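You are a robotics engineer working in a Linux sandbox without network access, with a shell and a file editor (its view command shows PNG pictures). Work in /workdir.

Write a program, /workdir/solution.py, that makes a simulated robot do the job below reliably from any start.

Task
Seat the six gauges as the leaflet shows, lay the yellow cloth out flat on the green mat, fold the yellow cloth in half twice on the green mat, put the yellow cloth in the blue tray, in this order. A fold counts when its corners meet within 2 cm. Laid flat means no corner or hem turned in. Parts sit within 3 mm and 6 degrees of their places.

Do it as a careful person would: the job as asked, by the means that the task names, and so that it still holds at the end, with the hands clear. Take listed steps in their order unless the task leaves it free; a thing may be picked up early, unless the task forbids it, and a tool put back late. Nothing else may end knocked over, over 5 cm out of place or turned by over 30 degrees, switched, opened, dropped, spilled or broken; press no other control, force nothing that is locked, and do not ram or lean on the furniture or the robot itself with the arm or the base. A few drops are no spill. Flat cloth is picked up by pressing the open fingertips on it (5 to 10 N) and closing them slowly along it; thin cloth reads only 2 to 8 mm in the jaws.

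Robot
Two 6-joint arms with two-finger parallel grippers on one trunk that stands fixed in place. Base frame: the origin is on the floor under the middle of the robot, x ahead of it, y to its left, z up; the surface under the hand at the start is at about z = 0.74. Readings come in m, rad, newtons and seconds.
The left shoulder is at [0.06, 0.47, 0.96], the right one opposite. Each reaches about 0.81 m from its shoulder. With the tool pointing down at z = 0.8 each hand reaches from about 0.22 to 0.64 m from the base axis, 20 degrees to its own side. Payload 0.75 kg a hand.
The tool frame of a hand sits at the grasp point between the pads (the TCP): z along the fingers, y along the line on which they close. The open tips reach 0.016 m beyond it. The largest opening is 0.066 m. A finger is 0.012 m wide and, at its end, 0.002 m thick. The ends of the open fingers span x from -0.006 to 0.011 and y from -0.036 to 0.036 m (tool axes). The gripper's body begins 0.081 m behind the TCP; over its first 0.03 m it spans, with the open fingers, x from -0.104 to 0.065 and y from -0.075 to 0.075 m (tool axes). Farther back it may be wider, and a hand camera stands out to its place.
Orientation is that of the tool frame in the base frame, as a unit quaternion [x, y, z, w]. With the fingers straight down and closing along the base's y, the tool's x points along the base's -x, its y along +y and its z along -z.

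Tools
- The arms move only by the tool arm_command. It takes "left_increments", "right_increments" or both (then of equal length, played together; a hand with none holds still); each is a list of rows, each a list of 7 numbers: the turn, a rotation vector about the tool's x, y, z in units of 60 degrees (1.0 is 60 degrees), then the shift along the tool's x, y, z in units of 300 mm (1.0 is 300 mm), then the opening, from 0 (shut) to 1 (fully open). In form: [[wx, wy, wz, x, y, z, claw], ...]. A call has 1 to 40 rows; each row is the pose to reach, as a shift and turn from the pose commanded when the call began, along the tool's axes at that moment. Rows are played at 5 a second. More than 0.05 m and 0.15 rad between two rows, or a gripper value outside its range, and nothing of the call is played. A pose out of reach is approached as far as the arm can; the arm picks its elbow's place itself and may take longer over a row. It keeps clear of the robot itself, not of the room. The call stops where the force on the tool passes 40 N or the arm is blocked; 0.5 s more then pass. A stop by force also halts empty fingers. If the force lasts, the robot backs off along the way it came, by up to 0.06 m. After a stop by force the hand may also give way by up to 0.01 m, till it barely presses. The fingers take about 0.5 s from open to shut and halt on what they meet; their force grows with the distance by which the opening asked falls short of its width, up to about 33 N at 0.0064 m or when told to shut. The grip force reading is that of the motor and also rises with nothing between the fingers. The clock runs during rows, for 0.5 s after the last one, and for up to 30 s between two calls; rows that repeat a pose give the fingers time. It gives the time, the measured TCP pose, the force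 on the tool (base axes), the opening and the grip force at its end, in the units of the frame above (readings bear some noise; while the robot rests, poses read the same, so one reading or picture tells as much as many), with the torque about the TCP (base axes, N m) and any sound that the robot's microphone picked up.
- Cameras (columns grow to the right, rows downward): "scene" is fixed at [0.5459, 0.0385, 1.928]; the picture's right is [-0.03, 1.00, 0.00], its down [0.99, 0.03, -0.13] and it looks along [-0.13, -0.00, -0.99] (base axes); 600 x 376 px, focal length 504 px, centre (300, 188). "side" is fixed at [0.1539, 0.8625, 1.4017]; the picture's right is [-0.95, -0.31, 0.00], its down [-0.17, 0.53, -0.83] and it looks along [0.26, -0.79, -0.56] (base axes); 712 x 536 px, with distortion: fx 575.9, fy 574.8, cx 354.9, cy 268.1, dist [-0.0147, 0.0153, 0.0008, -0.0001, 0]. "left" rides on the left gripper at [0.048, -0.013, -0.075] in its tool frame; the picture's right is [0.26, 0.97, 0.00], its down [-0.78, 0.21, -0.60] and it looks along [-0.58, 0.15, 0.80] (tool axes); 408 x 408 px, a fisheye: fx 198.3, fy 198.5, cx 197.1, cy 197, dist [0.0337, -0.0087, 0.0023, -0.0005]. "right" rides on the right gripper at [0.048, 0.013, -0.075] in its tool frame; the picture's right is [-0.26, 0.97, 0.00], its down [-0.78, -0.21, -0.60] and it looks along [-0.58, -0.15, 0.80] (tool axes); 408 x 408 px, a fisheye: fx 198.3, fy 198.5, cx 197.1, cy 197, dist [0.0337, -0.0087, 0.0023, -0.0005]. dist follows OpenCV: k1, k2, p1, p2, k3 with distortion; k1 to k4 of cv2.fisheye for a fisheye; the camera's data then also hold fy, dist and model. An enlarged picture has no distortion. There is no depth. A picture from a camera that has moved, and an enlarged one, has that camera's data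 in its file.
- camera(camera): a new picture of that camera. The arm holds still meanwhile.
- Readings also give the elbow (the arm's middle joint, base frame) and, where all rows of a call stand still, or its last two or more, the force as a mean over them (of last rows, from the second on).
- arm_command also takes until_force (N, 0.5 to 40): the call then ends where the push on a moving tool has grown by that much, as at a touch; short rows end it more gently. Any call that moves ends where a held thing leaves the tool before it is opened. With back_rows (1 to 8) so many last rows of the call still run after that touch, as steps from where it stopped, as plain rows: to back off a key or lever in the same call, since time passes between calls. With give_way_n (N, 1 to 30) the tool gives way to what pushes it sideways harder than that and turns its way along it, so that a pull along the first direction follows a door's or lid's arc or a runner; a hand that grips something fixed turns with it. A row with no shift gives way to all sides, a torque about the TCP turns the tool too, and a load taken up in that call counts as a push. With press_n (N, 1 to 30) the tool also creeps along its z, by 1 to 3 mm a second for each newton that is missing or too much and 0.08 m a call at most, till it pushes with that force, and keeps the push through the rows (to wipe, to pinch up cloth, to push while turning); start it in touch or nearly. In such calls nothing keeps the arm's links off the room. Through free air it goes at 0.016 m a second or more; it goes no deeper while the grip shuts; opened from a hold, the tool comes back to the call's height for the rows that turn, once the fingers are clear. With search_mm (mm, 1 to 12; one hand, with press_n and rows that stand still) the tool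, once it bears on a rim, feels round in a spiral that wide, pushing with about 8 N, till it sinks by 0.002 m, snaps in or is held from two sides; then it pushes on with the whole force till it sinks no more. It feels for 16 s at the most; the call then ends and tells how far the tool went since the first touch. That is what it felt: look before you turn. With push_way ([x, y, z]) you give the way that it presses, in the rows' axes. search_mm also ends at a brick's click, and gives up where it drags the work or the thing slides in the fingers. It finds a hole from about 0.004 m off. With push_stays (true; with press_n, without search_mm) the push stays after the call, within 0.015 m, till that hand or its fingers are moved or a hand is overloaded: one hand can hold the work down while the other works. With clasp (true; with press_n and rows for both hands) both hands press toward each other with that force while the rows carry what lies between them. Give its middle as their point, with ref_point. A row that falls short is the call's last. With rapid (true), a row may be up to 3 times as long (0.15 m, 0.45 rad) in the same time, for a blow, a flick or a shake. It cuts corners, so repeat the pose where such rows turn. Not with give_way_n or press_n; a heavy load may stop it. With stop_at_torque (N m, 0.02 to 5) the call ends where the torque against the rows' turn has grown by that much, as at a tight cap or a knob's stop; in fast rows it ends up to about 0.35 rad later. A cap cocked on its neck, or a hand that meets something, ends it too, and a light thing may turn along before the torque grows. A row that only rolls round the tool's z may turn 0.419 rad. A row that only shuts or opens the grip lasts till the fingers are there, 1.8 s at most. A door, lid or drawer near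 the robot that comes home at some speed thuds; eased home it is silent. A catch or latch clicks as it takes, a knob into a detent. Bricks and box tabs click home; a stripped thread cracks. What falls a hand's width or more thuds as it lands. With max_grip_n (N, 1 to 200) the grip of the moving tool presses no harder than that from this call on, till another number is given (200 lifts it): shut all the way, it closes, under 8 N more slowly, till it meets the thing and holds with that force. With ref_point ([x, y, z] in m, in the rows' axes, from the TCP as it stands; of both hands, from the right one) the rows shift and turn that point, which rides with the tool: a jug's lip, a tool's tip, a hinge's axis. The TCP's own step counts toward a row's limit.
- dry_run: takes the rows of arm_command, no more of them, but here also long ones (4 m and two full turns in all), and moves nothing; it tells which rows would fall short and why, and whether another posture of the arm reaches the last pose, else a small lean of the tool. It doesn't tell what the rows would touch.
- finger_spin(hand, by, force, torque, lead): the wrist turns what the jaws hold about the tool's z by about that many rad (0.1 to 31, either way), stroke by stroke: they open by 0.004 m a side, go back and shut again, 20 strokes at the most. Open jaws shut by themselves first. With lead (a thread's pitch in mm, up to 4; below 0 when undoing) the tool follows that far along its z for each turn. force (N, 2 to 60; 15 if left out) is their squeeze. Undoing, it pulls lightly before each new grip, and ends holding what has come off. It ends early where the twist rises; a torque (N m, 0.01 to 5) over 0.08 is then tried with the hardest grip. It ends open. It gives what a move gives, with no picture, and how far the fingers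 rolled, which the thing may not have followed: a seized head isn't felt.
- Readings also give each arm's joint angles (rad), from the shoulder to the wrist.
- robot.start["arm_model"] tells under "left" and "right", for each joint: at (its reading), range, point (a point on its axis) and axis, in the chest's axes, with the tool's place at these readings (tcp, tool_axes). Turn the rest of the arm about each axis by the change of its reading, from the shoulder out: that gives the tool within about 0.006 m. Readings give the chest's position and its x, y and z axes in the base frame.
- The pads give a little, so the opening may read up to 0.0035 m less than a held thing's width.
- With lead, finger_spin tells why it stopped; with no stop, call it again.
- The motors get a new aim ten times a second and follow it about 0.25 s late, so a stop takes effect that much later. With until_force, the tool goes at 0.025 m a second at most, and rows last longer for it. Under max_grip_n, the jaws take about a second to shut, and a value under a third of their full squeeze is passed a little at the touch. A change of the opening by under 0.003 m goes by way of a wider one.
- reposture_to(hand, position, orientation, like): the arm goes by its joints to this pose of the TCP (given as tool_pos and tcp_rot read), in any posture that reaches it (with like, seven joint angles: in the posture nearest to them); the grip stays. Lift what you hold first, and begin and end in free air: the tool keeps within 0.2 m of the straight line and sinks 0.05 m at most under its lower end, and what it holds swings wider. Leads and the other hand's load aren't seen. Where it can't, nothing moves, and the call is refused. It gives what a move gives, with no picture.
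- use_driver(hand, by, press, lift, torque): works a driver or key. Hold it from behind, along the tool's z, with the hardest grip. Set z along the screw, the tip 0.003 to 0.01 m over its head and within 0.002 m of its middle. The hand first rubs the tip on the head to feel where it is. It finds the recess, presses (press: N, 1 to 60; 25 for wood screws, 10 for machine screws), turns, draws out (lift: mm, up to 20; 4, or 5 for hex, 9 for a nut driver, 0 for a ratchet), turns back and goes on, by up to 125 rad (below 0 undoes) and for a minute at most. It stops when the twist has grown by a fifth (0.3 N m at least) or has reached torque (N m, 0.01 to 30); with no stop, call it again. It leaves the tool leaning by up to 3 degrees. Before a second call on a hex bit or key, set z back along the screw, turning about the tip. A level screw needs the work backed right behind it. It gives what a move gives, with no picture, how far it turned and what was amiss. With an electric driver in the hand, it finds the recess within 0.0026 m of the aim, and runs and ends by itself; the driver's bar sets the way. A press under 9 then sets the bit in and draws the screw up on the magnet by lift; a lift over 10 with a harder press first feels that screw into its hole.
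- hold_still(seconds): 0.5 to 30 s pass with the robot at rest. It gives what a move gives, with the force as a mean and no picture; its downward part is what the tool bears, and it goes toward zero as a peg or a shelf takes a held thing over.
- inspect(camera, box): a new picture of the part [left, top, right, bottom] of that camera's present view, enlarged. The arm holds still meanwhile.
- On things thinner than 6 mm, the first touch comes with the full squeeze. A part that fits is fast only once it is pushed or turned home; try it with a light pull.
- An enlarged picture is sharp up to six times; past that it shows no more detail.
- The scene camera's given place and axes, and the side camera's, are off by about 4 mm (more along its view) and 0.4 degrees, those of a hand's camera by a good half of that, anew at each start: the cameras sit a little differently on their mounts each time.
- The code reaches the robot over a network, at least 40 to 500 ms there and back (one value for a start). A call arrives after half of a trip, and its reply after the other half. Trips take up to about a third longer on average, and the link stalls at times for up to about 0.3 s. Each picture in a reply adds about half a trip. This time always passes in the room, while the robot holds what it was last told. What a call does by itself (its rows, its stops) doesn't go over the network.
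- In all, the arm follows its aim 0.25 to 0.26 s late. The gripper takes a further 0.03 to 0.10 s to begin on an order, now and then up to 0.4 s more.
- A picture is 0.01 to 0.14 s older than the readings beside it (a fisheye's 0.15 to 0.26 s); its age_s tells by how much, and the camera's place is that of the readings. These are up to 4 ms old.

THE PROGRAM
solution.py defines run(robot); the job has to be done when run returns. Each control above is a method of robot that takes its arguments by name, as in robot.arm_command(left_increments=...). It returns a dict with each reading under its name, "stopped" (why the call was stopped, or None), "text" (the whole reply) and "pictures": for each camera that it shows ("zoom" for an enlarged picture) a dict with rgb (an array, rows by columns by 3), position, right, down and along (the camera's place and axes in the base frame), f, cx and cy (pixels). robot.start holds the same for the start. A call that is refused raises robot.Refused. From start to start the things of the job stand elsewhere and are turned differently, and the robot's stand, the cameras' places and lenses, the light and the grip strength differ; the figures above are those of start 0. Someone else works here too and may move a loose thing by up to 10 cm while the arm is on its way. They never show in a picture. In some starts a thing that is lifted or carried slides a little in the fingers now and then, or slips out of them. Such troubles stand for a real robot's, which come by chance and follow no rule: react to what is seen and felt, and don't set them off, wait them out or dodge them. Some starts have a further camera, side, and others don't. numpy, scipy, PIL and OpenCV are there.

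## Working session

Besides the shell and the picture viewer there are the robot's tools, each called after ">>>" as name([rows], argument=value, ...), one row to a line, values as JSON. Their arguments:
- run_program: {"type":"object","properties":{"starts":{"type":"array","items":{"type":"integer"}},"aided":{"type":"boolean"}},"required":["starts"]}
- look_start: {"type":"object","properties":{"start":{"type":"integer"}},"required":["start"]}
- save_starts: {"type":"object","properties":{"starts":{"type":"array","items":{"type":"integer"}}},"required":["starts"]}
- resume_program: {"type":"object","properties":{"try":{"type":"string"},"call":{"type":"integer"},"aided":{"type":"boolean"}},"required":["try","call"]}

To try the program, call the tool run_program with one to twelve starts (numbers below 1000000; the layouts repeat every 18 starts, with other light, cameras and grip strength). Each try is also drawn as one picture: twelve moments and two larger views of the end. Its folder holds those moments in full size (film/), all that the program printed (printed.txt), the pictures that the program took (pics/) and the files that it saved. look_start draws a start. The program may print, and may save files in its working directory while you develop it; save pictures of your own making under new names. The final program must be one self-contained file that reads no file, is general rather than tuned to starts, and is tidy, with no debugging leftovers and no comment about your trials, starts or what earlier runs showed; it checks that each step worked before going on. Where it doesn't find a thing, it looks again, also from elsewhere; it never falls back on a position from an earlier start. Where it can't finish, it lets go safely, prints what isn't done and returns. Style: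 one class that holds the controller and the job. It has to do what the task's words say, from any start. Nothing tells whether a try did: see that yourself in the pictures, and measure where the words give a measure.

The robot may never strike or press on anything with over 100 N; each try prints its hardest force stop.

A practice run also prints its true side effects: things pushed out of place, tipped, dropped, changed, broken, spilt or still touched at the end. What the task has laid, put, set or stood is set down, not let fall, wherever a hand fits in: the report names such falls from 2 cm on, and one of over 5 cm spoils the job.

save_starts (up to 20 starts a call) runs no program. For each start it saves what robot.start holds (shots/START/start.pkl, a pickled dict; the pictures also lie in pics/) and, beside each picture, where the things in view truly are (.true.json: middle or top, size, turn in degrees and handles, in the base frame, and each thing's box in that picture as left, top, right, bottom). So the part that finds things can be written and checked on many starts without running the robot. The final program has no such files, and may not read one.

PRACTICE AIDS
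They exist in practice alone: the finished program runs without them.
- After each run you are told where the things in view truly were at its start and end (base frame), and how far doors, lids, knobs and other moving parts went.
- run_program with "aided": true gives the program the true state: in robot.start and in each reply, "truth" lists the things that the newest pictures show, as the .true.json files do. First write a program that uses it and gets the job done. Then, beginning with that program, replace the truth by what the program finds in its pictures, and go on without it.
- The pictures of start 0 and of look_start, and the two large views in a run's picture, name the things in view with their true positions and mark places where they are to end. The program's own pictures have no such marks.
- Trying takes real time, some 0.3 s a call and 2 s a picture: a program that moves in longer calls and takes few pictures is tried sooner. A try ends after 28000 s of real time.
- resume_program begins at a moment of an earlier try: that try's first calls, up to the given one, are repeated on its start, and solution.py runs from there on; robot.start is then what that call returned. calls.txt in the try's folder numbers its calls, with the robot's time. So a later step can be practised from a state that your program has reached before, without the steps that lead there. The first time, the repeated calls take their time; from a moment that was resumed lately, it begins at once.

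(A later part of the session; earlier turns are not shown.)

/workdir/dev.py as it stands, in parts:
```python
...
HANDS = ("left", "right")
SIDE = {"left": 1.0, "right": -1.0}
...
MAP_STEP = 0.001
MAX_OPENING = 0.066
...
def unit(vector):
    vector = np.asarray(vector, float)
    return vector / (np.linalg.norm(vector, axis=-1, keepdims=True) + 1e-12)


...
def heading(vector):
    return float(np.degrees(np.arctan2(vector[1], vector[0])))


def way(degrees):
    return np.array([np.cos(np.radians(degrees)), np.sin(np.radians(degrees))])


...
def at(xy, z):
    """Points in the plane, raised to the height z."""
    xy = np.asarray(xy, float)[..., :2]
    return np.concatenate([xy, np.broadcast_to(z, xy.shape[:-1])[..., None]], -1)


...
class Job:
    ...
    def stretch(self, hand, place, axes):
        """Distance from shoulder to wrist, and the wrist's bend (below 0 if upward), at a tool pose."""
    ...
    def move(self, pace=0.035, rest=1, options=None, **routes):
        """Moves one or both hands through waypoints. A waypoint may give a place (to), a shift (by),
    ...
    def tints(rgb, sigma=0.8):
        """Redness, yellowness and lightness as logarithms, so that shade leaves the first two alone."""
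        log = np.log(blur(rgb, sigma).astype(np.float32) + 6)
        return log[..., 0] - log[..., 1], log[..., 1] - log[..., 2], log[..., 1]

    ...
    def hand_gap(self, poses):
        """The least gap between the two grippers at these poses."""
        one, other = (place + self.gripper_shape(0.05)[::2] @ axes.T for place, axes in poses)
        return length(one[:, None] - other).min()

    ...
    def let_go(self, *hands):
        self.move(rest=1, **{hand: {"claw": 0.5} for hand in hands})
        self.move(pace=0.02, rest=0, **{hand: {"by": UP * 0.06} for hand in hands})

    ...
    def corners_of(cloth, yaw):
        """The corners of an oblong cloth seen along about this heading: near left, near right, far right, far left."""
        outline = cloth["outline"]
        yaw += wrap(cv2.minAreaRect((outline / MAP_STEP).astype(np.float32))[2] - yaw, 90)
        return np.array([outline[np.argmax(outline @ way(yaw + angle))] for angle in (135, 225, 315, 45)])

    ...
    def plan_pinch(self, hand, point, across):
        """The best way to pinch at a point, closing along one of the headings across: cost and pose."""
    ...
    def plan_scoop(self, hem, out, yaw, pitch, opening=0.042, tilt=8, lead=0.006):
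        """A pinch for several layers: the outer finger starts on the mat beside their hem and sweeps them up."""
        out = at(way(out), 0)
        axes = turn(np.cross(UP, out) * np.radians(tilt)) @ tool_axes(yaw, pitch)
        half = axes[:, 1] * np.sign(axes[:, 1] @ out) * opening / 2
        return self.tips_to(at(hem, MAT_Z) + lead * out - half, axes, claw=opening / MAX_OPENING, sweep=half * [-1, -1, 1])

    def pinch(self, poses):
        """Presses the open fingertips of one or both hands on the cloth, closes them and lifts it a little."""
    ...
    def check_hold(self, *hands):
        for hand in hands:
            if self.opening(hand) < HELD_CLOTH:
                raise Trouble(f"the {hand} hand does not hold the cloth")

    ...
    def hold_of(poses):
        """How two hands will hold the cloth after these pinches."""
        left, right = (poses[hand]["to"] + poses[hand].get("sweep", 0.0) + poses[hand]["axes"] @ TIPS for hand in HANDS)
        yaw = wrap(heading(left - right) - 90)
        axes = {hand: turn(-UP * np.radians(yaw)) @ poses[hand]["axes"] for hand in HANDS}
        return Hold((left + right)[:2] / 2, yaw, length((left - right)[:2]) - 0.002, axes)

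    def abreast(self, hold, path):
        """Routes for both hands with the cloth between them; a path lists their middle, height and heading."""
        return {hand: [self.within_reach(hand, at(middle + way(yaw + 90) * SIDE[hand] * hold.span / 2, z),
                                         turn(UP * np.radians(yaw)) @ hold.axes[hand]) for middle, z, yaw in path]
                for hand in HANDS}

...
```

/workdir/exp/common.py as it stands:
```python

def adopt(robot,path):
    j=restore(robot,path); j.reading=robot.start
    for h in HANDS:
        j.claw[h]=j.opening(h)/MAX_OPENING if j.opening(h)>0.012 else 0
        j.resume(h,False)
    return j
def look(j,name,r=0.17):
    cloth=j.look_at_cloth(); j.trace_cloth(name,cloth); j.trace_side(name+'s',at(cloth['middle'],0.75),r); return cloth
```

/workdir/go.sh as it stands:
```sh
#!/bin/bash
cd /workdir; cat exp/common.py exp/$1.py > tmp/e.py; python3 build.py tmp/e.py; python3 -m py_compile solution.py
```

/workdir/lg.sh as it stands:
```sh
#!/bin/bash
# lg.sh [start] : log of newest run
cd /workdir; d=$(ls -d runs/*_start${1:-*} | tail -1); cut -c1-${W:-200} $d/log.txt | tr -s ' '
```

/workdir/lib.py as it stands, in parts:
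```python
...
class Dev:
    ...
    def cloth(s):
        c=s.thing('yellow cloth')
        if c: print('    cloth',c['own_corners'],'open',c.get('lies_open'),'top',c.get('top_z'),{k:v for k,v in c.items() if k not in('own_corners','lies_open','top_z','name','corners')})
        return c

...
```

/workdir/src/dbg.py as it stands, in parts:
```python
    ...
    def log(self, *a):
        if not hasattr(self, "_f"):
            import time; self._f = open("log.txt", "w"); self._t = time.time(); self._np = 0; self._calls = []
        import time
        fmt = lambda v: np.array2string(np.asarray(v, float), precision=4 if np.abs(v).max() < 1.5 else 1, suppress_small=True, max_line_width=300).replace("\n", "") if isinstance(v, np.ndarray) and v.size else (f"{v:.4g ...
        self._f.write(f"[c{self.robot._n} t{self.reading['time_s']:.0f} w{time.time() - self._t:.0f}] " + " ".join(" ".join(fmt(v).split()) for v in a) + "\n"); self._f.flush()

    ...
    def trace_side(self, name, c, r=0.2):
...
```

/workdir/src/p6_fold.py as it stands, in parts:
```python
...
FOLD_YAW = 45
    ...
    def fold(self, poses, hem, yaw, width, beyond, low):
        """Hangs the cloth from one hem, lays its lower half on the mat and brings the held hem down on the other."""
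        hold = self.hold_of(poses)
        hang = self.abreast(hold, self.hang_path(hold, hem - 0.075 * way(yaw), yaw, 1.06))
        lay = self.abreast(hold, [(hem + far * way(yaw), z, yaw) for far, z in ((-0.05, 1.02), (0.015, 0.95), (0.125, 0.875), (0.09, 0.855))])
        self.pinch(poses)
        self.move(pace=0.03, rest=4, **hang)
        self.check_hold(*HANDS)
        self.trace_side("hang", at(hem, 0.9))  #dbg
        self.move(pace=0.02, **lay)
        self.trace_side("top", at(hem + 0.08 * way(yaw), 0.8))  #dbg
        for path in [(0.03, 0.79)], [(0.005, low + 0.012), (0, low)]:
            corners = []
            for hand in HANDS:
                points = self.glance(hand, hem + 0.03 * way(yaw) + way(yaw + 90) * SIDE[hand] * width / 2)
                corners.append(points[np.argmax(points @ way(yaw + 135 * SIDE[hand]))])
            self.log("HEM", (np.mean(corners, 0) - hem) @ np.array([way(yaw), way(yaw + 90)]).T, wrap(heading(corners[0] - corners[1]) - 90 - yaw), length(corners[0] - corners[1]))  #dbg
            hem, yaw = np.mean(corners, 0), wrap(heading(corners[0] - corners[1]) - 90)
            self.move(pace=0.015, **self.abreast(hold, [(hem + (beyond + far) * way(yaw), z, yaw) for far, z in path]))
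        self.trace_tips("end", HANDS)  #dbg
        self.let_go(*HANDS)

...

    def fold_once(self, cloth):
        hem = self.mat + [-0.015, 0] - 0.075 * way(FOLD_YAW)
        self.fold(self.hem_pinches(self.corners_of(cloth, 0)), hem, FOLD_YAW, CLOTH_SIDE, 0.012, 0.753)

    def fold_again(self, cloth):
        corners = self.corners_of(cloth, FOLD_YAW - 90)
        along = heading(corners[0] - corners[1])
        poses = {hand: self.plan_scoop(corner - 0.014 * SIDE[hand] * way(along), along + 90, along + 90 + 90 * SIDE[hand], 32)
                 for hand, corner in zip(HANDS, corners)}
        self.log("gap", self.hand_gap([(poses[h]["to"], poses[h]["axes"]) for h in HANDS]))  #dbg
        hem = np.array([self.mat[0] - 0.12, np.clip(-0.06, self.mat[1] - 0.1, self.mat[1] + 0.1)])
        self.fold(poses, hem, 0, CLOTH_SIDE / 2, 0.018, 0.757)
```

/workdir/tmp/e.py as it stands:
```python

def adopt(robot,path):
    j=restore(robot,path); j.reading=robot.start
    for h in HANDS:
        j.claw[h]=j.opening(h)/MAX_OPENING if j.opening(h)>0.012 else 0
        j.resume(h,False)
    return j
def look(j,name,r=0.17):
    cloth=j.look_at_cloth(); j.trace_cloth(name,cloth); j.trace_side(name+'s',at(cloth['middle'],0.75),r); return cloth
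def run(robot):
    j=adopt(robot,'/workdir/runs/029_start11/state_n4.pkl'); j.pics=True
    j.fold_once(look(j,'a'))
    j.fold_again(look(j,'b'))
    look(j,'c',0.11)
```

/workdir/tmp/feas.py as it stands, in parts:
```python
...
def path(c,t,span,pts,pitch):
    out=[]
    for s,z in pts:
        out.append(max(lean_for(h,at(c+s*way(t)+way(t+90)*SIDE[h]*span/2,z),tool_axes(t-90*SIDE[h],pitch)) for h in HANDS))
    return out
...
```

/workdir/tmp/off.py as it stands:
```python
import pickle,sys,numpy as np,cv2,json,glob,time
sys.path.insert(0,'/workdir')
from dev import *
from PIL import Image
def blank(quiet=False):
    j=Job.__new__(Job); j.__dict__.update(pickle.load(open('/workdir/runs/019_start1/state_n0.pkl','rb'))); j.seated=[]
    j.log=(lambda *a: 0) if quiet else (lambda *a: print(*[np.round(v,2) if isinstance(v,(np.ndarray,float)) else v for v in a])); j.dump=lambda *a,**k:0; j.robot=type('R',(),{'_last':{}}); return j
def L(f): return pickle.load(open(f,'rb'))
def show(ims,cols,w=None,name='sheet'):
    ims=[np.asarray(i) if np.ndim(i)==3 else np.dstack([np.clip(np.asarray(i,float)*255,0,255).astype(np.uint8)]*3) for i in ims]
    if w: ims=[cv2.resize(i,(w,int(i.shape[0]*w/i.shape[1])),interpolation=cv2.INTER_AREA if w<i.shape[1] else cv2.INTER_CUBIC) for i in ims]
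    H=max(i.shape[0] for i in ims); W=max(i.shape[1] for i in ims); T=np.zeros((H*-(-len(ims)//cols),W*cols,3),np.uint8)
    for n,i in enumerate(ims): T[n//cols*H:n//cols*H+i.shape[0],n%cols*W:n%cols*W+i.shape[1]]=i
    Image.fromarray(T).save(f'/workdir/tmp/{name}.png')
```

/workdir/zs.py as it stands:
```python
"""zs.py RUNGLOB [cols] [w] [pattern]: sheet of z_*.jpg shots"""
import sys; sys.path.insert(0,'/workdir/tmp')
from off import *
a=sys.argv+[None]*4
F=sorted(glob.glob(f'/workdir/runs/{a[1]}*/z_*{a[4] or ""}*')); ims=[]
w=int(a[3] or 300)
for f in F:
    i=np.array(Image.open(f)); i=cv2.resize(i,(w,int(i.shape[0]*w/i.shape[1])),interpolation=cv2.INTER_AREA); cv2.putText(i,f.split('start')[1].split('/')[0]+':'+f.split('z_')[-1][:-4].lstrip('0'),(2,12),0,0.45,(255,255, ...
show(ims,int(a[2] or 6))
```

>>> resume_program(try="029_start11", call=124, aided=true)

```text
start 11: the program ran to its end; ended at 270 s after 65 calls; force stops 0; side effects: none; picture: runs/045_start11/film.png
truly, at the start (base frame, m): green plug gauge middle [0.415, 0.409, 0.778], turned 58.0 degrees; orange plug gauge middle [0.345, 0.155, 0.778], turned -159.0 degrees; blue plug gauge middle [0.331, 0.231, 0.778], turned 63.0 degrees; black plug gauge middle [0.43, 0.14, 0.778], turned 1.0 degrees; small ring gauge middle [0.335, 0.406, 0.748], turned -140.0 degrees; large ring gauge middle [0.422, 0.241, 0.75], turned 90.0 degrees; yellow cloth middle [0.362, -0.429, 0.763], its own corners [[0.284, -0.436, 0.756], [0.348, -0.496, 0.742], [0.31, -0.474, 0.768], [0.378, -0.315, 0.741]], 20% lying open; green mat top [0.461, -0.08, 0.743], turned 90.0 degrees; cloth tray top [0.586, -0.415, 0.744], turned -90.0 degrees; gauge stand middle [0.536, 0.255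, 0.762], turned -90.0 degrees; blue tray middle [0.586, -0.415, 0.755], turned -90.0 degrees
truly, at the end (base frame, m): green plug gauge middle [0.415, 0.409, 0.778], turned 58.0 degrees; orange plug gauge middle [0.345, 0.155, 0.778], turned -159.0 degrees; blue plug gauge middle [0.331, 0.231, 0.778], turned 63.0 degrees; black plug gauge middle [0.43, 0.14, 0.778], turned 1.0 degrees; small ring gauge middle [0.335, 0.406, 0.748], turned -140.0 degrees; large ring gauge middle [0.422, 0.241, 0.75], turned 90.0 degrees; yellow cloth middle [0.381, -0.067, 0.761], its own corners [[0.35, -0.117, 0.746], [0.326, -0.095, 0.76], [0.343, -0.121, 0.744], [0.308, -0.094, 0.759]], 21% lying open; green mat top [0.461, -0.08, 0.743], turned 90.0 degrees; cloth tray top [0.586, -0.415, 0.744], turned -90.0 degrees
```

```bash
cd /workdir && W=170 ./lg.sh | grep -v "locate\|dump\|tray\|STATE" ; python3 zs.py 045 6 270
```

```text
[c3 t199 w1] CLOTH a area 0.9545 rect [296.6 299.3] -1 mid [0.0309 0.0038]
[c3 t199 w1] TRUE 0.97 0.759 gaps [273. 407. 293. 279. 386. 277.] z [14. 1. 1. 16.]
[c5 t203 w3] mv 14 l:[0.355,0.054,0.791] e[-4.9,2.7,-3.3] F[0,0,6] w50.2 g0.2 r:[0.354,-0.209,0.795] e[-4.5,-0.5,0.7] F[0,0,6] w50.2 g0.0
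[c8 t206 w6] mv 4 l:[0.357,0.051,0.764] e[-2.5,-0.3,-0.2] F[-6,9,6] w50.2 g0.2 r:[0.358,-0.208,0.764] e[-1.2,0.3,-0.5] F[-8,-5,6] w50.2 g0.1
[c9 t207 w8] mv 5 l:[0.358,0.049,0.762] e[-1.1,-1.9,-2.0] F[-10,14,14] w49.4 g0.1 r:[0.359,-0.207,0.762] e[0.4,0.8,-1.7] F[-7,-6,14] w48.6 g0.1 {'press_n': 6.5, 'push_way
[c12 t210 w14] mv 3 l:[0.363,0.049,0.762] e[3.9,-2.1,-2.0] F[1,4,9] w2.3 g20.3 r:[0.361,-0.207,0.762] e[2.6,1.3,-1.6] F[-8,-8,7] w8.7 g19.7
[c13 t211 w15] mv 1 l:[0.363,0.049,0.762] e[3.9,-2.1,-2.0] F[0,5,9] w2.3 g20.5 r:[0.361,-0.207,0.762] e[2.7,1.4,-1.6] F[-6,-6,8] w8.7 g19.8
[c14 t212 w17] mv 4 l:[0.359,0.049,0.781] e[-0.6,-2.4,-8.4] F[2,-2,-8] w2.3 g20.1 r:[0.358,-0.208,0.783] e[-1.1,0.5,-6.0] F[-2,1,-12] w2.3 g7.6
[c14 t212 w17] PINCH 2.3mm 20.1N 2.3mm 7.6N
[c17 t217 w25] mv 21 l:[0.25,-0.089,1.08] e[3.8,0.7,5.4] F[-4,20,-8] w2.3 g20.0 r:[0.433,-0.279,1.075] e[2.9,-2.5,-0.7] F[-18,-5,-10] w2.3 g7.7
[c19 t222 w33] mv 19 l:[0.363,0.018,0.873] e[-1.2,-4.3,1.6] F[-7,14,1] w2.3 g20.2 r:[0.542,-0.161,0.87] e[-1.3,0.0,-0.8] F[-7,-3,3] w2.3 g8.5
[c22 t222 w36] HEM [-0.0404 0.0046] -1.272 0.2866
[c23 t225 w40] mv 9 l:[0.3,-0.038,0.809] e[-1.7,-2.3,3.4] F[-7,18,4] w2.3 g19.7 r:[0.478,-0.221,0.802] e[-1.8,0.7,-4.1] F[22,10,-5] w2.3 g7.7
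[c25 t225 w43] HEM [0.0056 0.0005] -1.331 0.2868
[c26 t228 w46] mv 5 l:[0.284,-0.053,0.774] e[-1.6,-2.6,5.2] F[-5,18,5] w2.3 g20.3 r:[0.457,-0.238,0.767] e[-2.5,2.2,-2.2] F[8,8,5] w2.3 g8.2
[c29 t230 w50] mv 2 l:[0.284,-0.056,0.774] e[-1.7,-5.5,5.4] F[0,6,2] w33.4 g0.0 r:[0.456,-0.238,0.767] e[-3.1,2.6,-2.2] F[-6,-2,0] w33.4 g0.2
[c30 t231 w51] mv 3 l:[0.282,-0.051,0.83] e[-3.8,-1.1,0.7] F[-1,2,-7] w33.4 g0.1 r:[0.459,-0.24,0.825] e[-0.8,0.4,-4.4] F[0,0,-8] w33.4 g0.1
[c31 t236 w53] mv 20 l:[0.155,0.221,1.064] e[5.3,0.9,3.8] F[4,-12,4] w33.4 g0.1 r:[0.156,-0.226,1.061] e[6.5,-5.7,1.4] F[4,13,5] w33.4 g0.0
[c34 t236 w54] CLOTH b area 0.4357 rect [136.5 302.3] 45 mid [-0.0568 -0.0368]
[c34 t236 w54] TRUE 0.45 0.772 gaps [ 16. 269. 292. 268. 292. 31.] z [ 1. 14. 21. 1.]
[c35 t236 w55] gap 0.01436
[c36 t240 w56] mv 15 l:[0.341,0.019,0.796] e[-3.7,-0.2,0.3] F[3,-3,5] w41.4 g0.2 r:[0.272,-0.05,0.799] e[-0.8,0.3,4.0] F[-1,3,6] w41.4 g0.0
[c39 t242 w59] mv 4 l:[0.345,0.017,0.778] e[-0.1,-2.8,13.0] F[-6,6,5] w41.4 g0.1 r:[0.273,-0.051,0.788] e[0.1,-0.7,22.8] F[-2,-3,6] w41.4 g0.1 right hand out of reach, ap
[c40 t243 w61] mv 5 l:[0.347,0.017,0.766] e[1.9,0.7,-12.3] F[-16,17,16] w43.7 g5.4 r:[0.276,-0.053,0.771] e[2.4,-2.0,-17.6] F[-3,-10,10] w41.4 g0.0 {'press_n': 6.5, 'push
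[c43 t246 w67] mv 6 l:[0.361,0.002,0.764] e[1.8,0.1,-11.2] F[-10,12,12] w4.6 g19.9 r:[0.287,-0.07,0.765] e[-0.6,-4.3,-20.6] F[2,10,-2] w11.0 g18.1
[c44 t247 w69] mv 1 l:[0.361,0.002,0.764] e[1.8,-0.0,-11.2] F[-10,11,12] w4.6 g20.2 r:[0.287,-0.07,0.765] e[-0.4,-4.2,-20.4] F[3,10,0] w11.0 g17.6
[c45 t248 w71] mv 4 l:[0.361,0.002,0.779] e[1.3,0.2,-21.9] F[3,-5,-8] w4.2 g20.0 r:[0.288,-0.072,0.784] e[0.3,-5.9,-26.0] F[1,4,-10] w11.0 g18.4
[c45 t248 w71] PINCH 4.2mm 20.0N 11.0mm 18.4N
[c48 t253 w81] mv 20 l:[0.268,-0.009,1.079] e[5.2,1.4,4.3] F[9,-17,6] w4.2 g19.9 r:[0.266,-0.11,1.076] e[3.1,-0.6,1.8] F[7,12,2] w3.8 g3.2
[c50 t258 w90] mv 19 l:[0.432,-0.009,0.868] e[4.6,2.0,-1.0] F[18,-18,-5] w4.2 g20.4 r:[0.427,-0.114,0.868] e[-0.7,-4.9,-1.8] F[16,10,-5] w3.8 g3.4
[c53 t258 w93] HEM [-0.021 0.0105] -21.39 0.1042
[c54 t261 w97] mv 8 l:[0.382,-0.016,0.806] e[2.3,4.3,1.1] F[-10,14,4] w4.2 g19.6 r:[0.347,-0.115,0.81] e[1.4,-5.7,3.9] F[3,-1,6] w3.8 g4.5
[c56 t261 w99] HEM [0.0065 0.0053] 1.444 0.1135
[c57 t263 w103] mv 4 l:[0.368,0.002,0.771] e[9.9,8.1,-0.2] F[3,11,3] w4.2 g20.1 r:[0.332,-0.103,0.778] e[4.4,-8.0,5.6] F[-9,-21,9] w3.8 g4.2
[c60 t265 w106] mv 2 l:[0.368,0.003,0.769] e[9.6,9.2,-2.1] F[3,11,4] w33.1 g0.1 r:[0.331,-0.103,0.777] e[3.2,-7.8,3.9] F[-8,-17,5] w33.1 g0.0
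[c61 t266 w108] mv 3 l:[0.366,0.003,0.827] e[7.7,9.4,-4.8] F[1,10,-12] w33.1 g0.1 r:[0.33,-0.104,0.834] e[2.4,-8.6,1.5] F[-2,-11,-7] w33.1 g0.1
[c62 t270 w110] mv 17 l:[0.154,0.22,1.065] e[4.0,-0.4,5.5] F[4,-12,4] w33.1 g0.1 r:[0.154,-0.22,1.065] e[4.4,-0.3,5.0] F[5,14,5] w33.1 g0.0
[c64 t270 w111] CLOTH c area 0.2052 rect [153. 157.4] -3 mid [-0.0837 0.0141]
[c64 t270 w111] TRUE 0.21 0.804 gaps [35. 8. 50. 35. 18. 47.] z [ 3. 17. 1. 16.]
```

View /workdir/tmp/sheet.png

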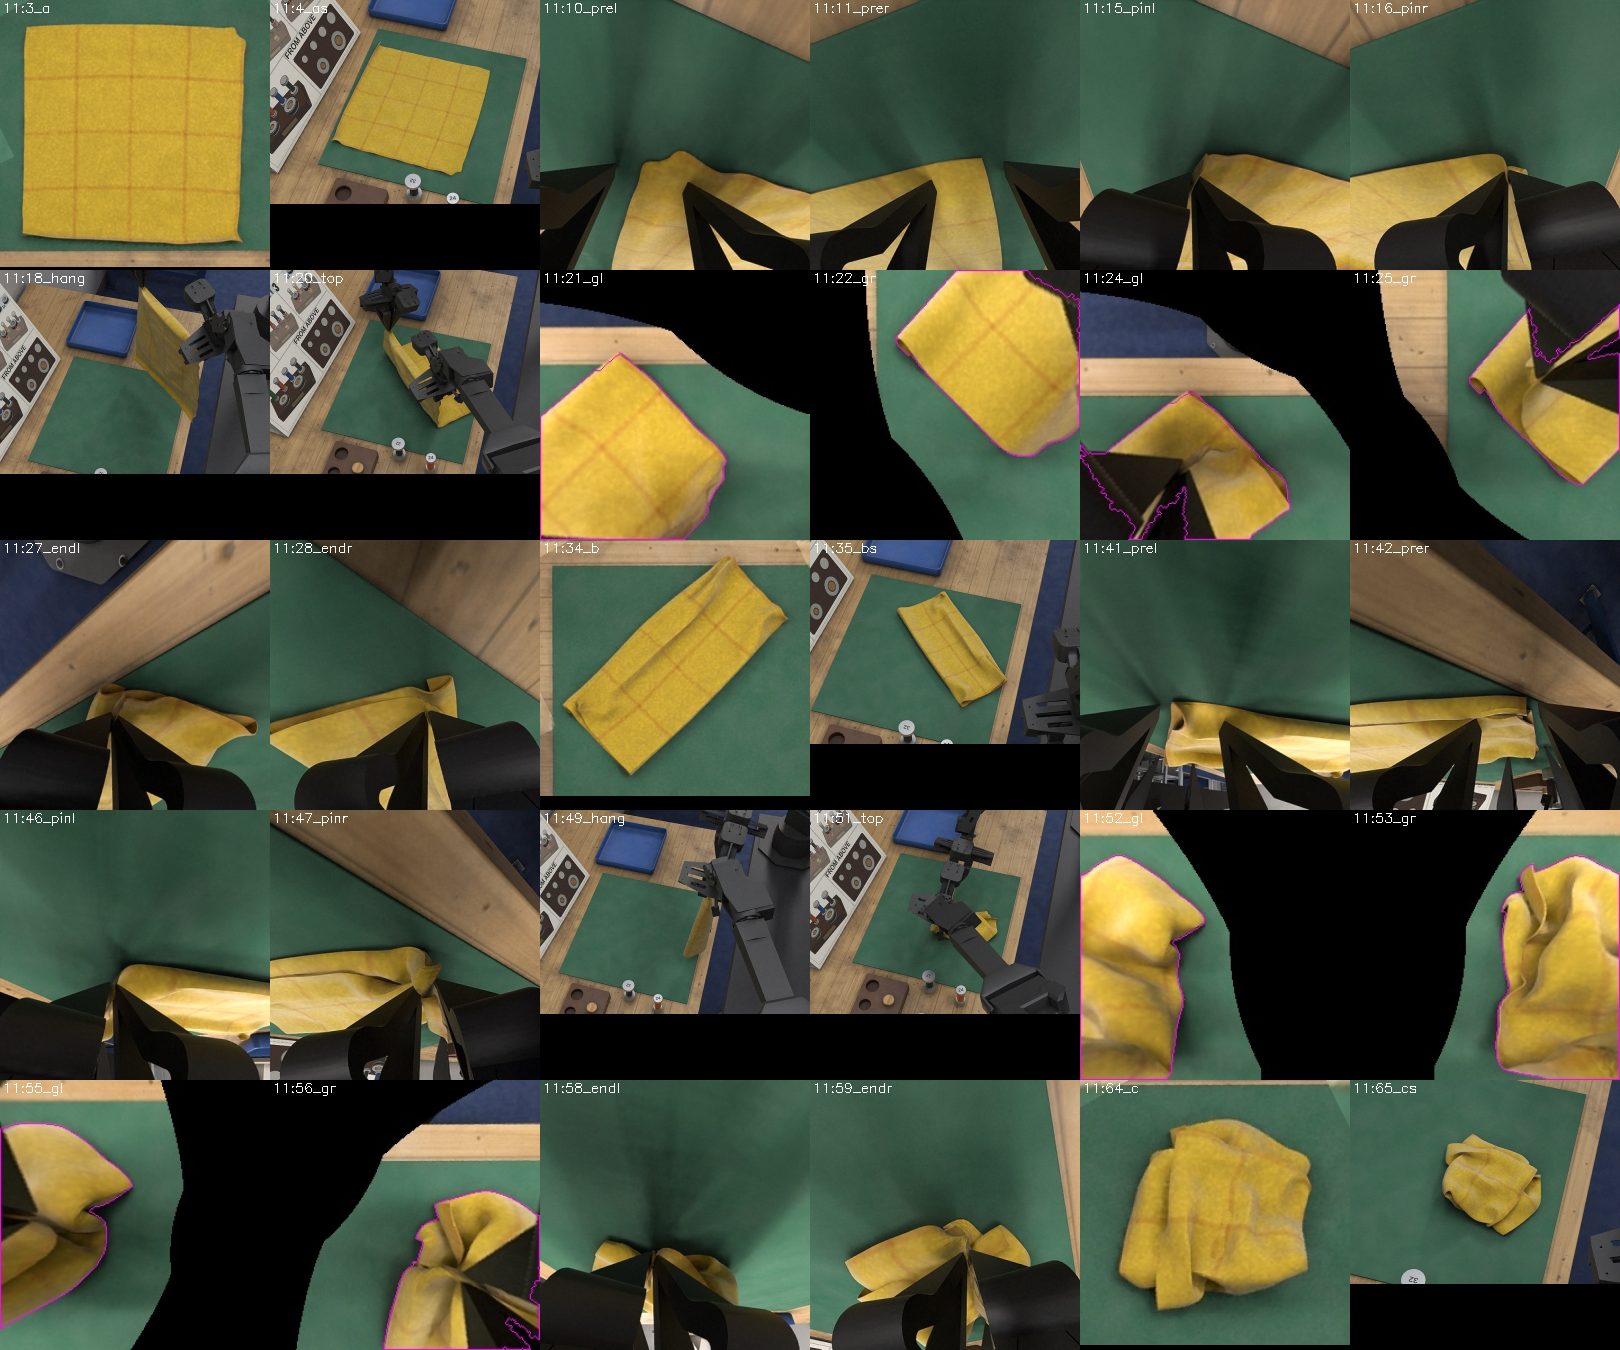

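```bash
cd /workdir && python3 - <<'E'
import sys; sys.path.insert(0,'/workdir/tmp')
from off import *
F=[glob.glob(f'/workdir/runs/045_start11/z_00{n}_*')[0] for n in (27,28,34,35)]
show([np.array(Image.open(f)) for f in F],2,560)
E
```

```text
(no output)
```

View /workdir/tmp/sheet.png

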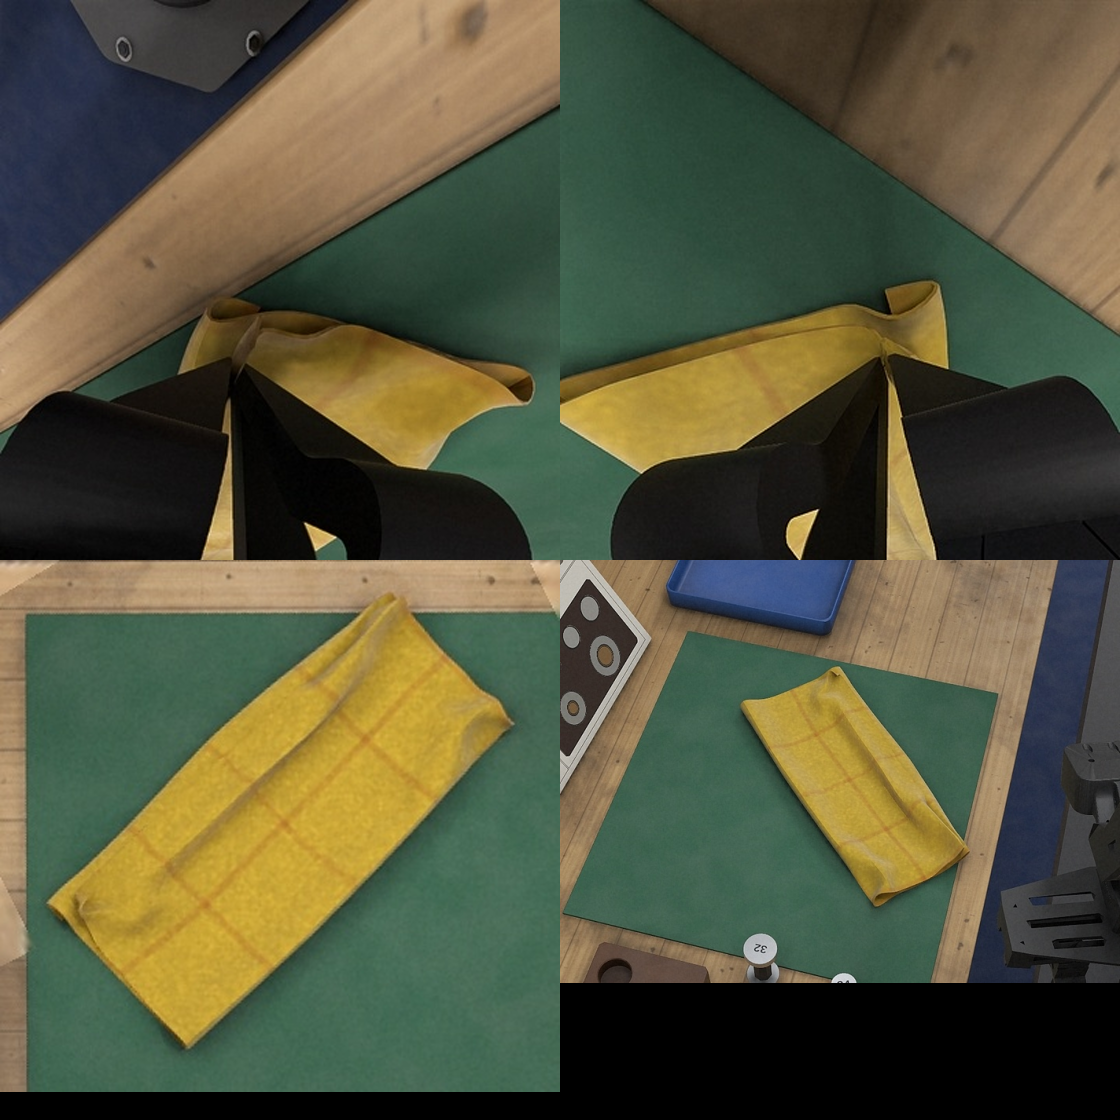

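```bash
cd /workdir && for r in 039 040 041 042 043; do echo $r; ls runs/${r}_*/ | grep z_ | tr '\n' ' '; grep -h "PINCH\|CLOTH" runs/${r}_*/log.txt | cut -c1-220; done; python3 - <<'E'
import sys; sys.path.insert(0,'/workdir/tmp')
from off import *
F=sorted(glob.glob('/workdir/runs/039*/z_*'))[-7:]+sorted(glob.glob('/workdir/runs/040*/z_*'))[-7:]+sorted(glob.glob('/workdir/runs/041*/z_*'))[-7:]
ims=[]
for f in F:
    i=np.array(Image.open(f)); i=cv2.resize(i,(220,int(i.shape[0]*220/i.shape[1])),interpolation=cv2.INTER_AREA)[:220]; cv2.putText(i,f.split('runs/')[1][:3]+':'+f.split('z_')[-1][:-4].lstrip('0'),(2,12),0,0.45,(255,255,255),1); ims.append(i)
show(ims,7)
E
```

```text
039
z_0003_a.jpg z_0009_preleft.jpg z_0010_preright.jpg z_0014_pinleft.jpg z_0015_pinright.jpg z_0017_hang.jpg z_0019_end.jpg z_0020_endleft.jpg z_0021_endright.jpg z_0026_b.jpg z_0027_b.jpg [c3 t199 w1] CLOTH a area 0.9545 sides [0.288 0.2796 0.2793 0.2933] 0.97 0.759 [[ 0.1791 0.1453] [-0.0939 0.1383] [-0.1109 -0.1397] [ 0.1651 -0.1477]]
[c13 t213 w19] PINCH (0.0023, 19.8) (0.011, 18.4)
[c26 t227 w41] CLOTH b area 0.4812 sides [0.1407 0.2883 0.1412 0.2988] 0.5 0.769 [[-0.0289 0.1503] [-0.0549 0.1373] [-0.0429 -0.1417] [-0.0319 -0.1447]]
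040
z_0002_a.jpg [c2 t227 w1] CLOTH a area 0.481 sides [0.14 0.2888 0.1412 0.2989] 0.5 0.769 [[-0.0289 0.1503] [-0.0549 0.1373] [-0.0429 -0.1417] [-0.0319 -0.1447]]
041
042
z_0002_a.jpg z_0008_preleft.jpg z_0009_preright.jpg z_0012_pinleft.jpg z_0013_pinright.jpg z_0015_hang.jpg z_0017_end.jpg z_0018_endleft.jpg z_0019_endright.jpg z_0024_b.jpg z_0025_b.jpg [c2 t227 w0] CLOTH a area 0.4811 sides [0.14 0.2889 0.1412 0.2988] 0.5 0.769 [[-0.0289 0.1503] [-0.0549 0.1373] [-0.0429 -0.1417] [-0.0319 -0.1447]]
[c11 t240 w20] PINCH (0.0027, 20.2) (0.0023, 14.6)
[c24 t260 w53] CLOTH b area 0.2981 sides [0.1971 0.146 0.1623 0.1161] 0.31 0.789 [[-0.0149 0.0183] [-0.1929 0.0493] [-0.2089 0.0343] [-0.0229 -0.0217]]
043
z_0002_a.jpg z_0008_preleft.jpg z_0009_preright.jpg z_0012_shutleft.jpg z_0013_shutright.jpg z_0015_pinleft.jpg z_0016_pinright.jpg z_0018_s.jpg [c2 t227 w1] CLOTH a area 0.4811 sides [0.14 0.2889 0.1412 0.2988] 0.5 0.769 [[-0.0289 0.1503] [-0.0549 0.1373] [-0.0429 -0.1417] [-0.0319 -0.1447]]
[c14 t240 w31] PINCH (0.0046, 18.7) (0.0053, 1.9)
```

View /workdir/tmp/sheet.png

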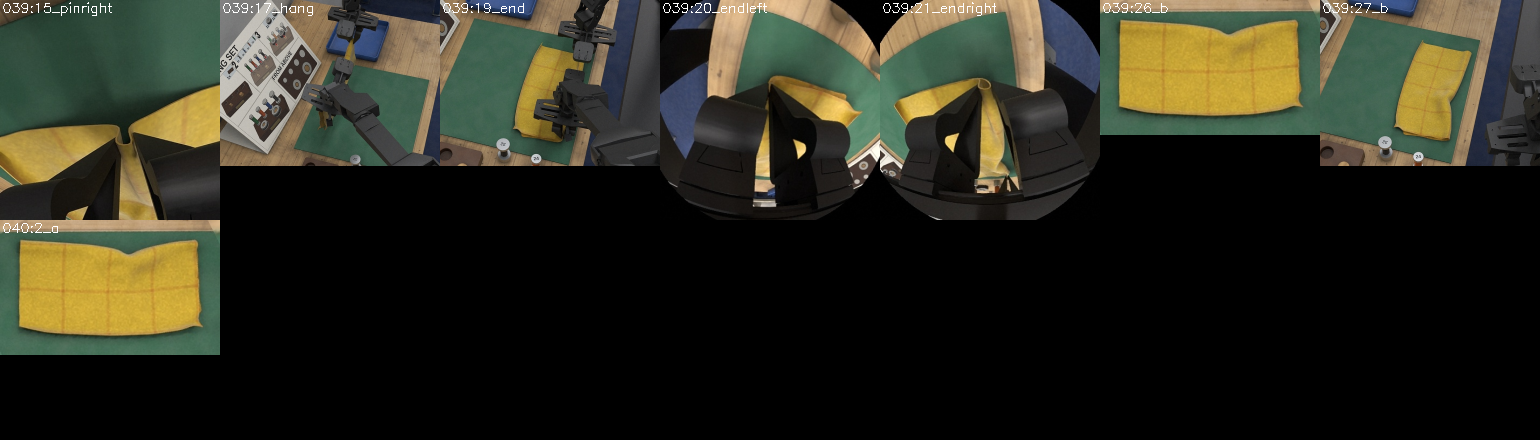

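```bash
cd /workdir && for r in 035 036 037 038; do echo $r; ls runs/${r}_*/ | grep z_ | tr '\n' ' '; grep -h "PINCH\|CLOTH" runs/${r}_*/log.txt | cut -c1-220; done; python3 - <<'E'
import sys; sys.path.insert(0,'/workdir/tmp')
from off import *
F=sorted(glob.glob('/workdir/runs/03[78]*/z_*'))[-13:]+sorted(glob.glob('/workdir/runs/042*/z_*'))[1:]
ims=[]
for f in F:
    i=np.array(Image.open(f)); i=cv2.resize(i,(220,int(i.shape[0]*220/i.shape[1])),interpolation=cv2.INTER_AREA)[:220]; cv2.putText(i,f.split('runs/')[1][:3]+':'+f.split('z_')[-1][:-4].lstrip('0'),(2,12),0,0.45,(255,255,255),1); ims.append(i)
show(ims,7)
E
```

```text
035
z_0002_a.jpg z_0013_s1.jpg z_0020_s2.jpg z_0024_b.jpg z_0025_s3.jpg [c2 t193 w0] CLOTH a area 0.8933 sides [0.275 0.2789 0.2712 0.2858] 0.9 0.768 [[ 0.0901 0.1408] [-0.1819 0.1148] [-0.1779 -0.1642] [ 0.0931 -0.1362]]
[c24 t232 w46] CLOTH b area 0.7885 sides [0.2775 0.246 0.2667 0.2793] 0.8 0.772 [[ 0.0921 0.1208] [-0.1799 0.0798] [-0.1679 -0.1622] [ 0.0861 -0.1572]]
036
z_0003_a.jpg z_0013_hang.jpg z_0015_top.jpg z_0016_top.jpg z_0018_low.jpg z_0019_low.jpg z_0020_lowleft.jpg z_0021_lowright.jpg z_0023_endleft.jpg z_0024_endright.jpg z_0029_b.jpg z_0030_b.jpg [c3 t199 w1] CLOTH a area 0.9544 sides [0.288 0.2793 0.2789 0.2939] 0.97 0.759 [[ 0.1791 0.1453] [-0.0939 0.1383] [-0.1109 -0.1397] [ 0.1651 -0.1477]]
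[c11 t214 w18] PINCH (0.0023, 13.8) (0.0023, 20.0)
[c29 t236 w50] CLOTH b area 0.4749 sides [0.141 0.2831 0.1445 0.296 ] 0.49 0.761 [[-0.0979 0.1463] [-0.1499 0.1403] [-0.1539 -0.1267] [-0.0919 -0.1427]]
037
z_0003_a.jpg z_0014_gleft.jpg z_0015_gright.jpg z_0018_gleft.jpg z_0019_gright.jpg z_0026_b.jpg z_0031_preright.jpg z_0034_pinright.jpg z_0036_mid.jpg z_0038_low.jpg z_0039_low.jpg z_0041_end.jpg z_0042_end.jpg z_0047_c.jpg z_0048_c.jpg [c3 t199 w1] CLOTH a area 0.9545 sides [0.288 0.2796 0.2793 0.2933] 0.97 0.759 [[ 0.1791 0.1453] [-0.0939 0.1383] [-0.1109 -0.1397] [ 0.1651 -0.1477]]
[c11 t212 w16] PINCH (0.0023, 19.7) (0.0023, 13.1)
[c26 t234 w56] CLOTH b area 0.4234 sides [0.1181 0.3003 0.1228 0.2949] 0.43 0.772 [[-0.1299 0.1483] [-0.1469 0.1473] [-0.1419 -0.1367] [-0.1349 -0.1437]]
[c33 t245 w71] PINCH (0.0027, 4.8)
[c47 t260 w103] CLOTH c area 0.2493 sides [0.153 0.1662 0.1334 0.1126] 0.26 0.785 [[-0.1309 0.1483] [-0.1409 0.1243] [-0.1769 0.1813] [-0.0959 0.1093]]
038
z_0003_a.jpg z_0010_preleft.jpg z_0011_preright.jpg z_0014_pinleft.jpg z_0015_pinright.jpg z_0021_b.jpg z_0022_b.jpg [c3 t199 w1] CLOTH a area 0.9545 sides [0.288 0.2796 0.2793 0.2933] 0.97 0.759 [[ 0.1791 0.1453] [-0.0939 0.1383] [-0.1109 -0.1397] [ 0.1651 -0.1477]]
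[c13 t218 w23] PINCH (0.0, 0.1) (0.003, 5.2)
[c21 t223 w31] CLOTH b area 0.8554 sides [0.27 0.2952 0.2191 0.2958] 0.87 0.763 [[ 0.1801 0.1413] [-0.0869 0.1293] [-0.0759 -0.1507] [ 0.1401 -0.1497]]
```

View /workdir/tmp/sheet.png

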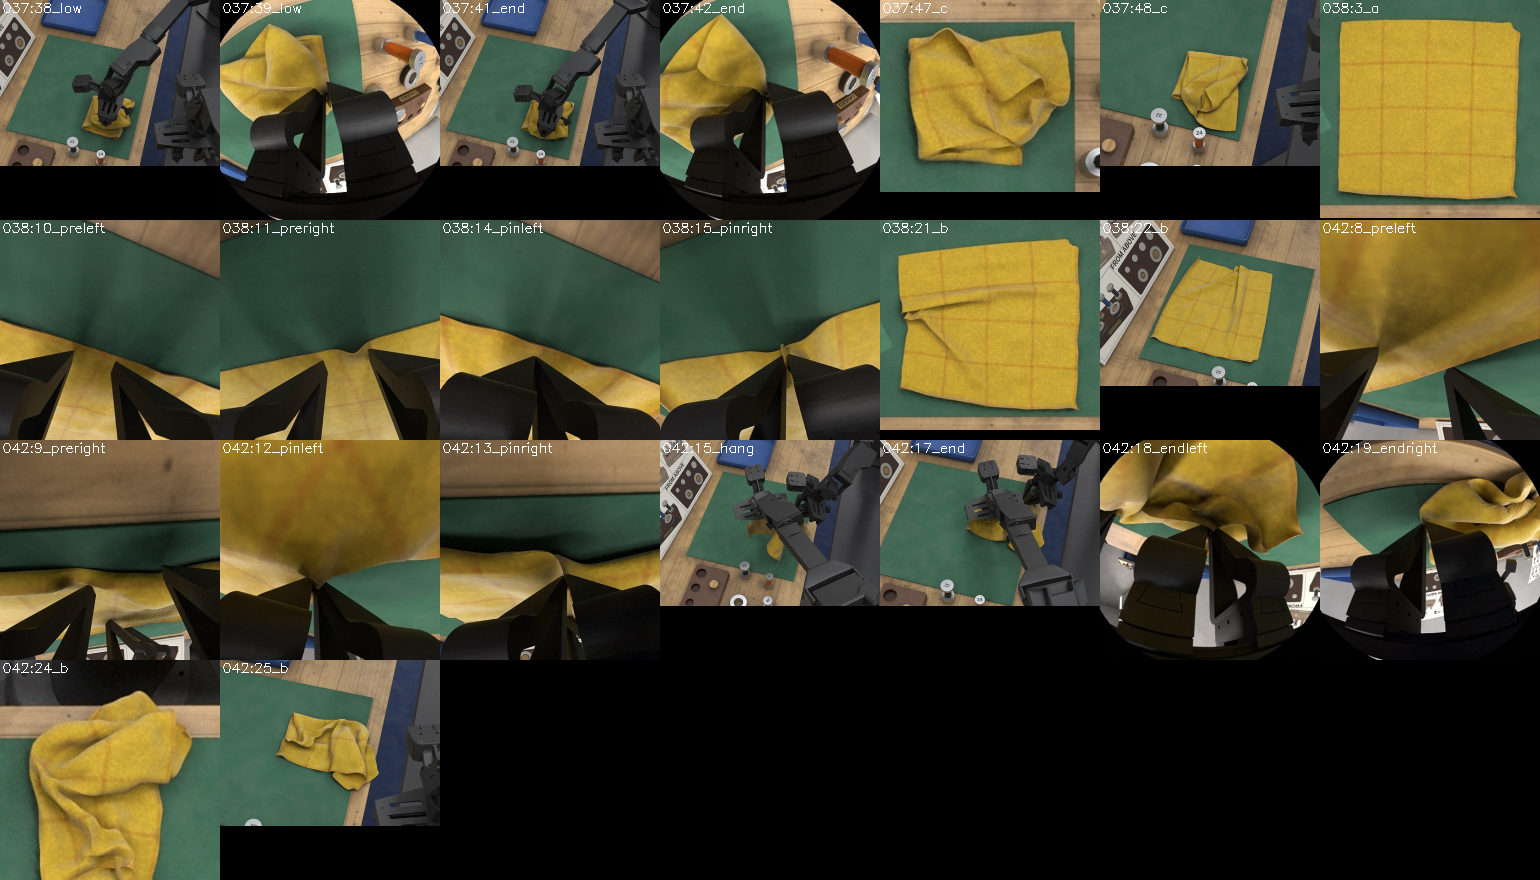

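```bash
cd /workdir && python3 build.py && cat > tmp/feas2.py <<'E'
import sys; sys.path.insert(0,'/workdir/tmp')
from off import *
j=blank(True)
for h in HANDS: j.error[h]*=0
for S in [(0.40,-0.06),(0.46,-0.07),(0.40,0.05)]:
  for ang in (0,20,40):
    far='right' if S[1]<0 else 'left'; a=-ang if far=='right' else ang
    for pitch in (25,35,42):
      for tilt in (8,14):
        P={}
        for h in HANDS:
            out=a if h==far else a+180
            P[h]=j.plan_scoop(np.array(S)+0.072*way(out),out,a-90*SIDE[h],pitch,0.042,tilt)
        g0=j.hand_gap([(P[h]['to'],P[h]['axes']) for h in HANDS]); g1=j.hand_gap([(P[h]['to']+P[h]['sweep'],P[h]['axes']) for h in HANDS])
        if tilt==8 or pitch==35: print(S,ang,pitch,tilt,'gap %.3f %.3f'%(g0,g1),[np.round(j.stretch(h,P[h]['to'],P[h]['axes']),2).tolist() for h in HANDS])
E
python3 tmp/feas2.py
```

```text
(0.4, -0.06) 0 25 8 gap 0.011 0.003 [[0.51, 0.52], [0.53, 0.94]]
(0.4, -0.06) 0 35 8 gap 0.037 0.007 [[0.48, 0.33], [0.51, 0.84]]
(0.4, -0.06) 0 35 14 gap 0.043 0.014 [[0.47, 0.21], [0.53, 0.97]]
(0.4, -0.06) 0 42 8 gap 0.044 0.010 [[0.47, 0.3], [0.5, 0.82]]
(0.4, -0.06) 20 25 8 gap 0.011 0.003 [[0.51, 0.65], [0.49, 0.67]]
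(0.4, -0.06) 20 35 8 gap 0.037 0.007 [[0.49, 0.6], [0.46, 0.53]]
(0.4, -0.06) 20 35 14 gap 0.043 0.014 [[0.48, 0.47], [0.47, 0.65]]
(0.4, -0.06) 20 42 8 gap 0.044 0.010 [[0.49, 0.63], [0.45, 0.51]]
(0.4, -0.06) 40 25 8 gap 0.011 0.003 [[0.53, 0.87], [0.45, 0.43]]
(0.4, -0.06) 40 35 8 gap 0.037 0.007 [[0.52, 0.92], [0.42, 0.24]]
(0.4, -0.06) 40 35 14 gap 0.043 0.014 [[0.51, 0.79], [0.42, 0.35]]
(0.4, -0.06) 40 42 8 gap 0.044 0.010 [[0.53, 0.98], [0.4, -0.26]]
(0.46, -0.07) 0 25 8 gap 0.011 0.003 [[0.55, 0.68], [0.58, 1.14]]
(0.46, -0.07) 0 35 8 gap 0.037 0.007 [[0.53, 0.48], [0.56, 1.01]]
(0.46, -0.07) 0 35 14 gap 0.043 0.014 [[0.52, 0.35], [0.57, 1.16]]
(0.46, -0.07) 0 42 8 gap 0.044 0.010 [[0.51, 0.41], [0.55, 0.96]]
(0.46, -0.07) 20 25 8 gap 0.011 0.003 [[0.55, 0.82], [0.53, 0.83]]
(0.46, -0.07) 20 35 8 gap 0.037 0.007 [[0.54, 0.75], [0.51, 0.66]]
(0.46, -0.07) 20 35 14 gap 0.043 0.014 [[0.52, 0.61], [0.52, 0.79]]
(0.46, -0.07) 20 42 8 gap 0.044 0.010 [[0.53, 0.76], [0.49, 0.61]]
(0.46, -0.07) 40 25 8 gap 0.011 0.003 [[0.57, 1.07], [0.49, 0.57]]
(0.46, -0.07) 40 35 8 gap 0.037 0.007 [[0.57, 1.11], [0.46, 0.35]]
(0.46, -0.07) 40 35 14 gap 0.043 0.014 [[0.56, 0.96], [0.47, 0.46]]
(0.46, -0.07) 40 42 8 gap 0.044 0.010 [[0.58, 1.16], [0.44, 0.3]]
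(0.4, 0.05) 0 25 8 gap 0.011 0.003 [[0.54, 0.95], [0.5, 0.5]]
(0.4, 0.05) 0 35 8 gap 0.037 0.007 [[0.52, 0.84], [0.48, 0.32]]
(0.4, 0.05) 0 35 14 gap 0.043 0.014 [[0.53, 0.98], [0.47, 0.2]]
(0.4, 0.05) 0 42 8 gap 0.044 0.010 [[0.51, 0.82], [0.46, 0.3]]
(0.4, 0.05) 20 25 8 gap 0.011 0.003 [[0.5, 0.68], [0.5, 0.63]]
(0.4, 0.05) 20 35 8 gap 0.037 0.007 [[0.47, 0.53], [0.49, 0.59]]
(0.4, 0.05) 20 35 14 gap 0.043 0.014 [[0.48, 0.65], [0.47, 0.47]]
(0.4, 0.05) 20 42 8 gap 0.044 0.010 [[0.45, 0.5], [0.48, 0.63]]
(0.4, 0.05) 40 25 8 gap 0.011 0.003 [[0.46, 0.44], [0.52, 0.85]]
(0.4, 0.05) 40 35 8 gap 0.037 0.007 [[0.43, 0.23], [0.52, 0.91]]
(0.4, 0.05) 40 35 14 gap 0.043 0.014 [[0.43, 0.34], [0.5, 0.79]]
(0.4, 0.05) 40 42 8 gap 0.044 0.010 [[0.41, -0.25], [0.52, 0.97]]
```

```bash
cd /workdir && python3 - <<'E'
s=open('src/p6_fold.py').read()
i=s.index('    def fold_once'); k=s.index('    def fold_again')
s=s[:i]+'''    def half_line(self, cloth, near, far, inward):
        """The point of a side hem that halves it: at the middle stripe if that shows, else between its corners."""
        along, middle = unit(far - near), (near + far) / 2
        slides, depths = np.arange(-0.025, 0.0251, MAP_STEP), np.arange(-0.02, 0.045, MAP_STEP)
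        points = middle + slides[:, None, None] * along + depths[:, None] * inward
        cells = np.moveaxis((points - cloth["origin"]) / MAP_STEP, -1, 0)
        inside = ndimage.map_coordinates(cloth["mask"].astype(np.float32), cells, order=1)
        red = ndimage.map_coordinates(self.tints(cloth["image"])[0], cells, order=1)[:, (inside > 0.9).all(0)][:, 4:].mean(1)
        slide = slides[red.argmax()] if red.max() > np.median(red) + 0.025 else 0.0
        self.log("half", slide, red.max() - np.median(red))  #dbg
        return middle + slide * along + (depths[-1] - inside.sum(1).mean() * MAP_STEP) * inward

    def fold_once(self, cloth):
        """Lifts the cloth by its half line, so that it hangs double, and draws it down onto the mat at a slant."""
        corners, poses = self.corners_of(cloth, 0), {}
        across = unit(corners[0] + corners[3] - corners[1] - corners[2])
        for hand, near, far in zip(HANDS, corners[:2], corners[:1:-1]):
            point = self.half_line(cloth, near, far, -SIDE[hand] * across) - 0.011 * SIDE[hand] * across
            poses[hand] = dict(self.plan_pinch(hand, point, [(heading(across) - 90, 0)])[1], claw=0.055 / MAX_OPENING)
        hold = self.hold_of(poses)
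        crease = self.mat + [-0.01, 0] - 0.06 * way(FOLD_YAW)
        path = [(crease + far * way(FOLD_YAW), z, FOLD_YAW * part) for far, z, part in
                ((0.17, 0.89, 0.7), (0.15, 0.86, 0.8), (0.08, 0.835, 1), (0.035, 0.79, 1), (0, 0.754, 1))]
        hang, lay = self.abreast(hold, [(hold.middle, 0.895, hold.yaw), path[0]]), self.abreast(hold, path[1:])
        self.pinch(poses)
        self.move(pace=0.025, rest=4, **hang)
        self.check_hold(*HANDS)
        self.trace_side("hang", at(crease + 0.1, 0.85))  #dbg
        self.move(pace=0.02, **lay)
        self.let_go(*HANDS)

'''+s[k:]
s=s.replace('''hem - 0.075 * way(yaw), yaw, 1.06))''','''hem - 0.06 * way(yaw), yaw, 1.04))''').replace('((-0.05, 1.02), (0.015, 0.95), (0.125, 0.875), (0.09, 0.855))','((-0.04, 1.0), (0.05, 0.975), (0.13, 0.92), (0.14, 0.87), (0.10, 0.85))').replace('SIDE[hand], 32)','SIDE[hand], 36)')
open('src/p6_fold.py','w').write(s)
E
./go.sh e22
```

```text
(no output)
```

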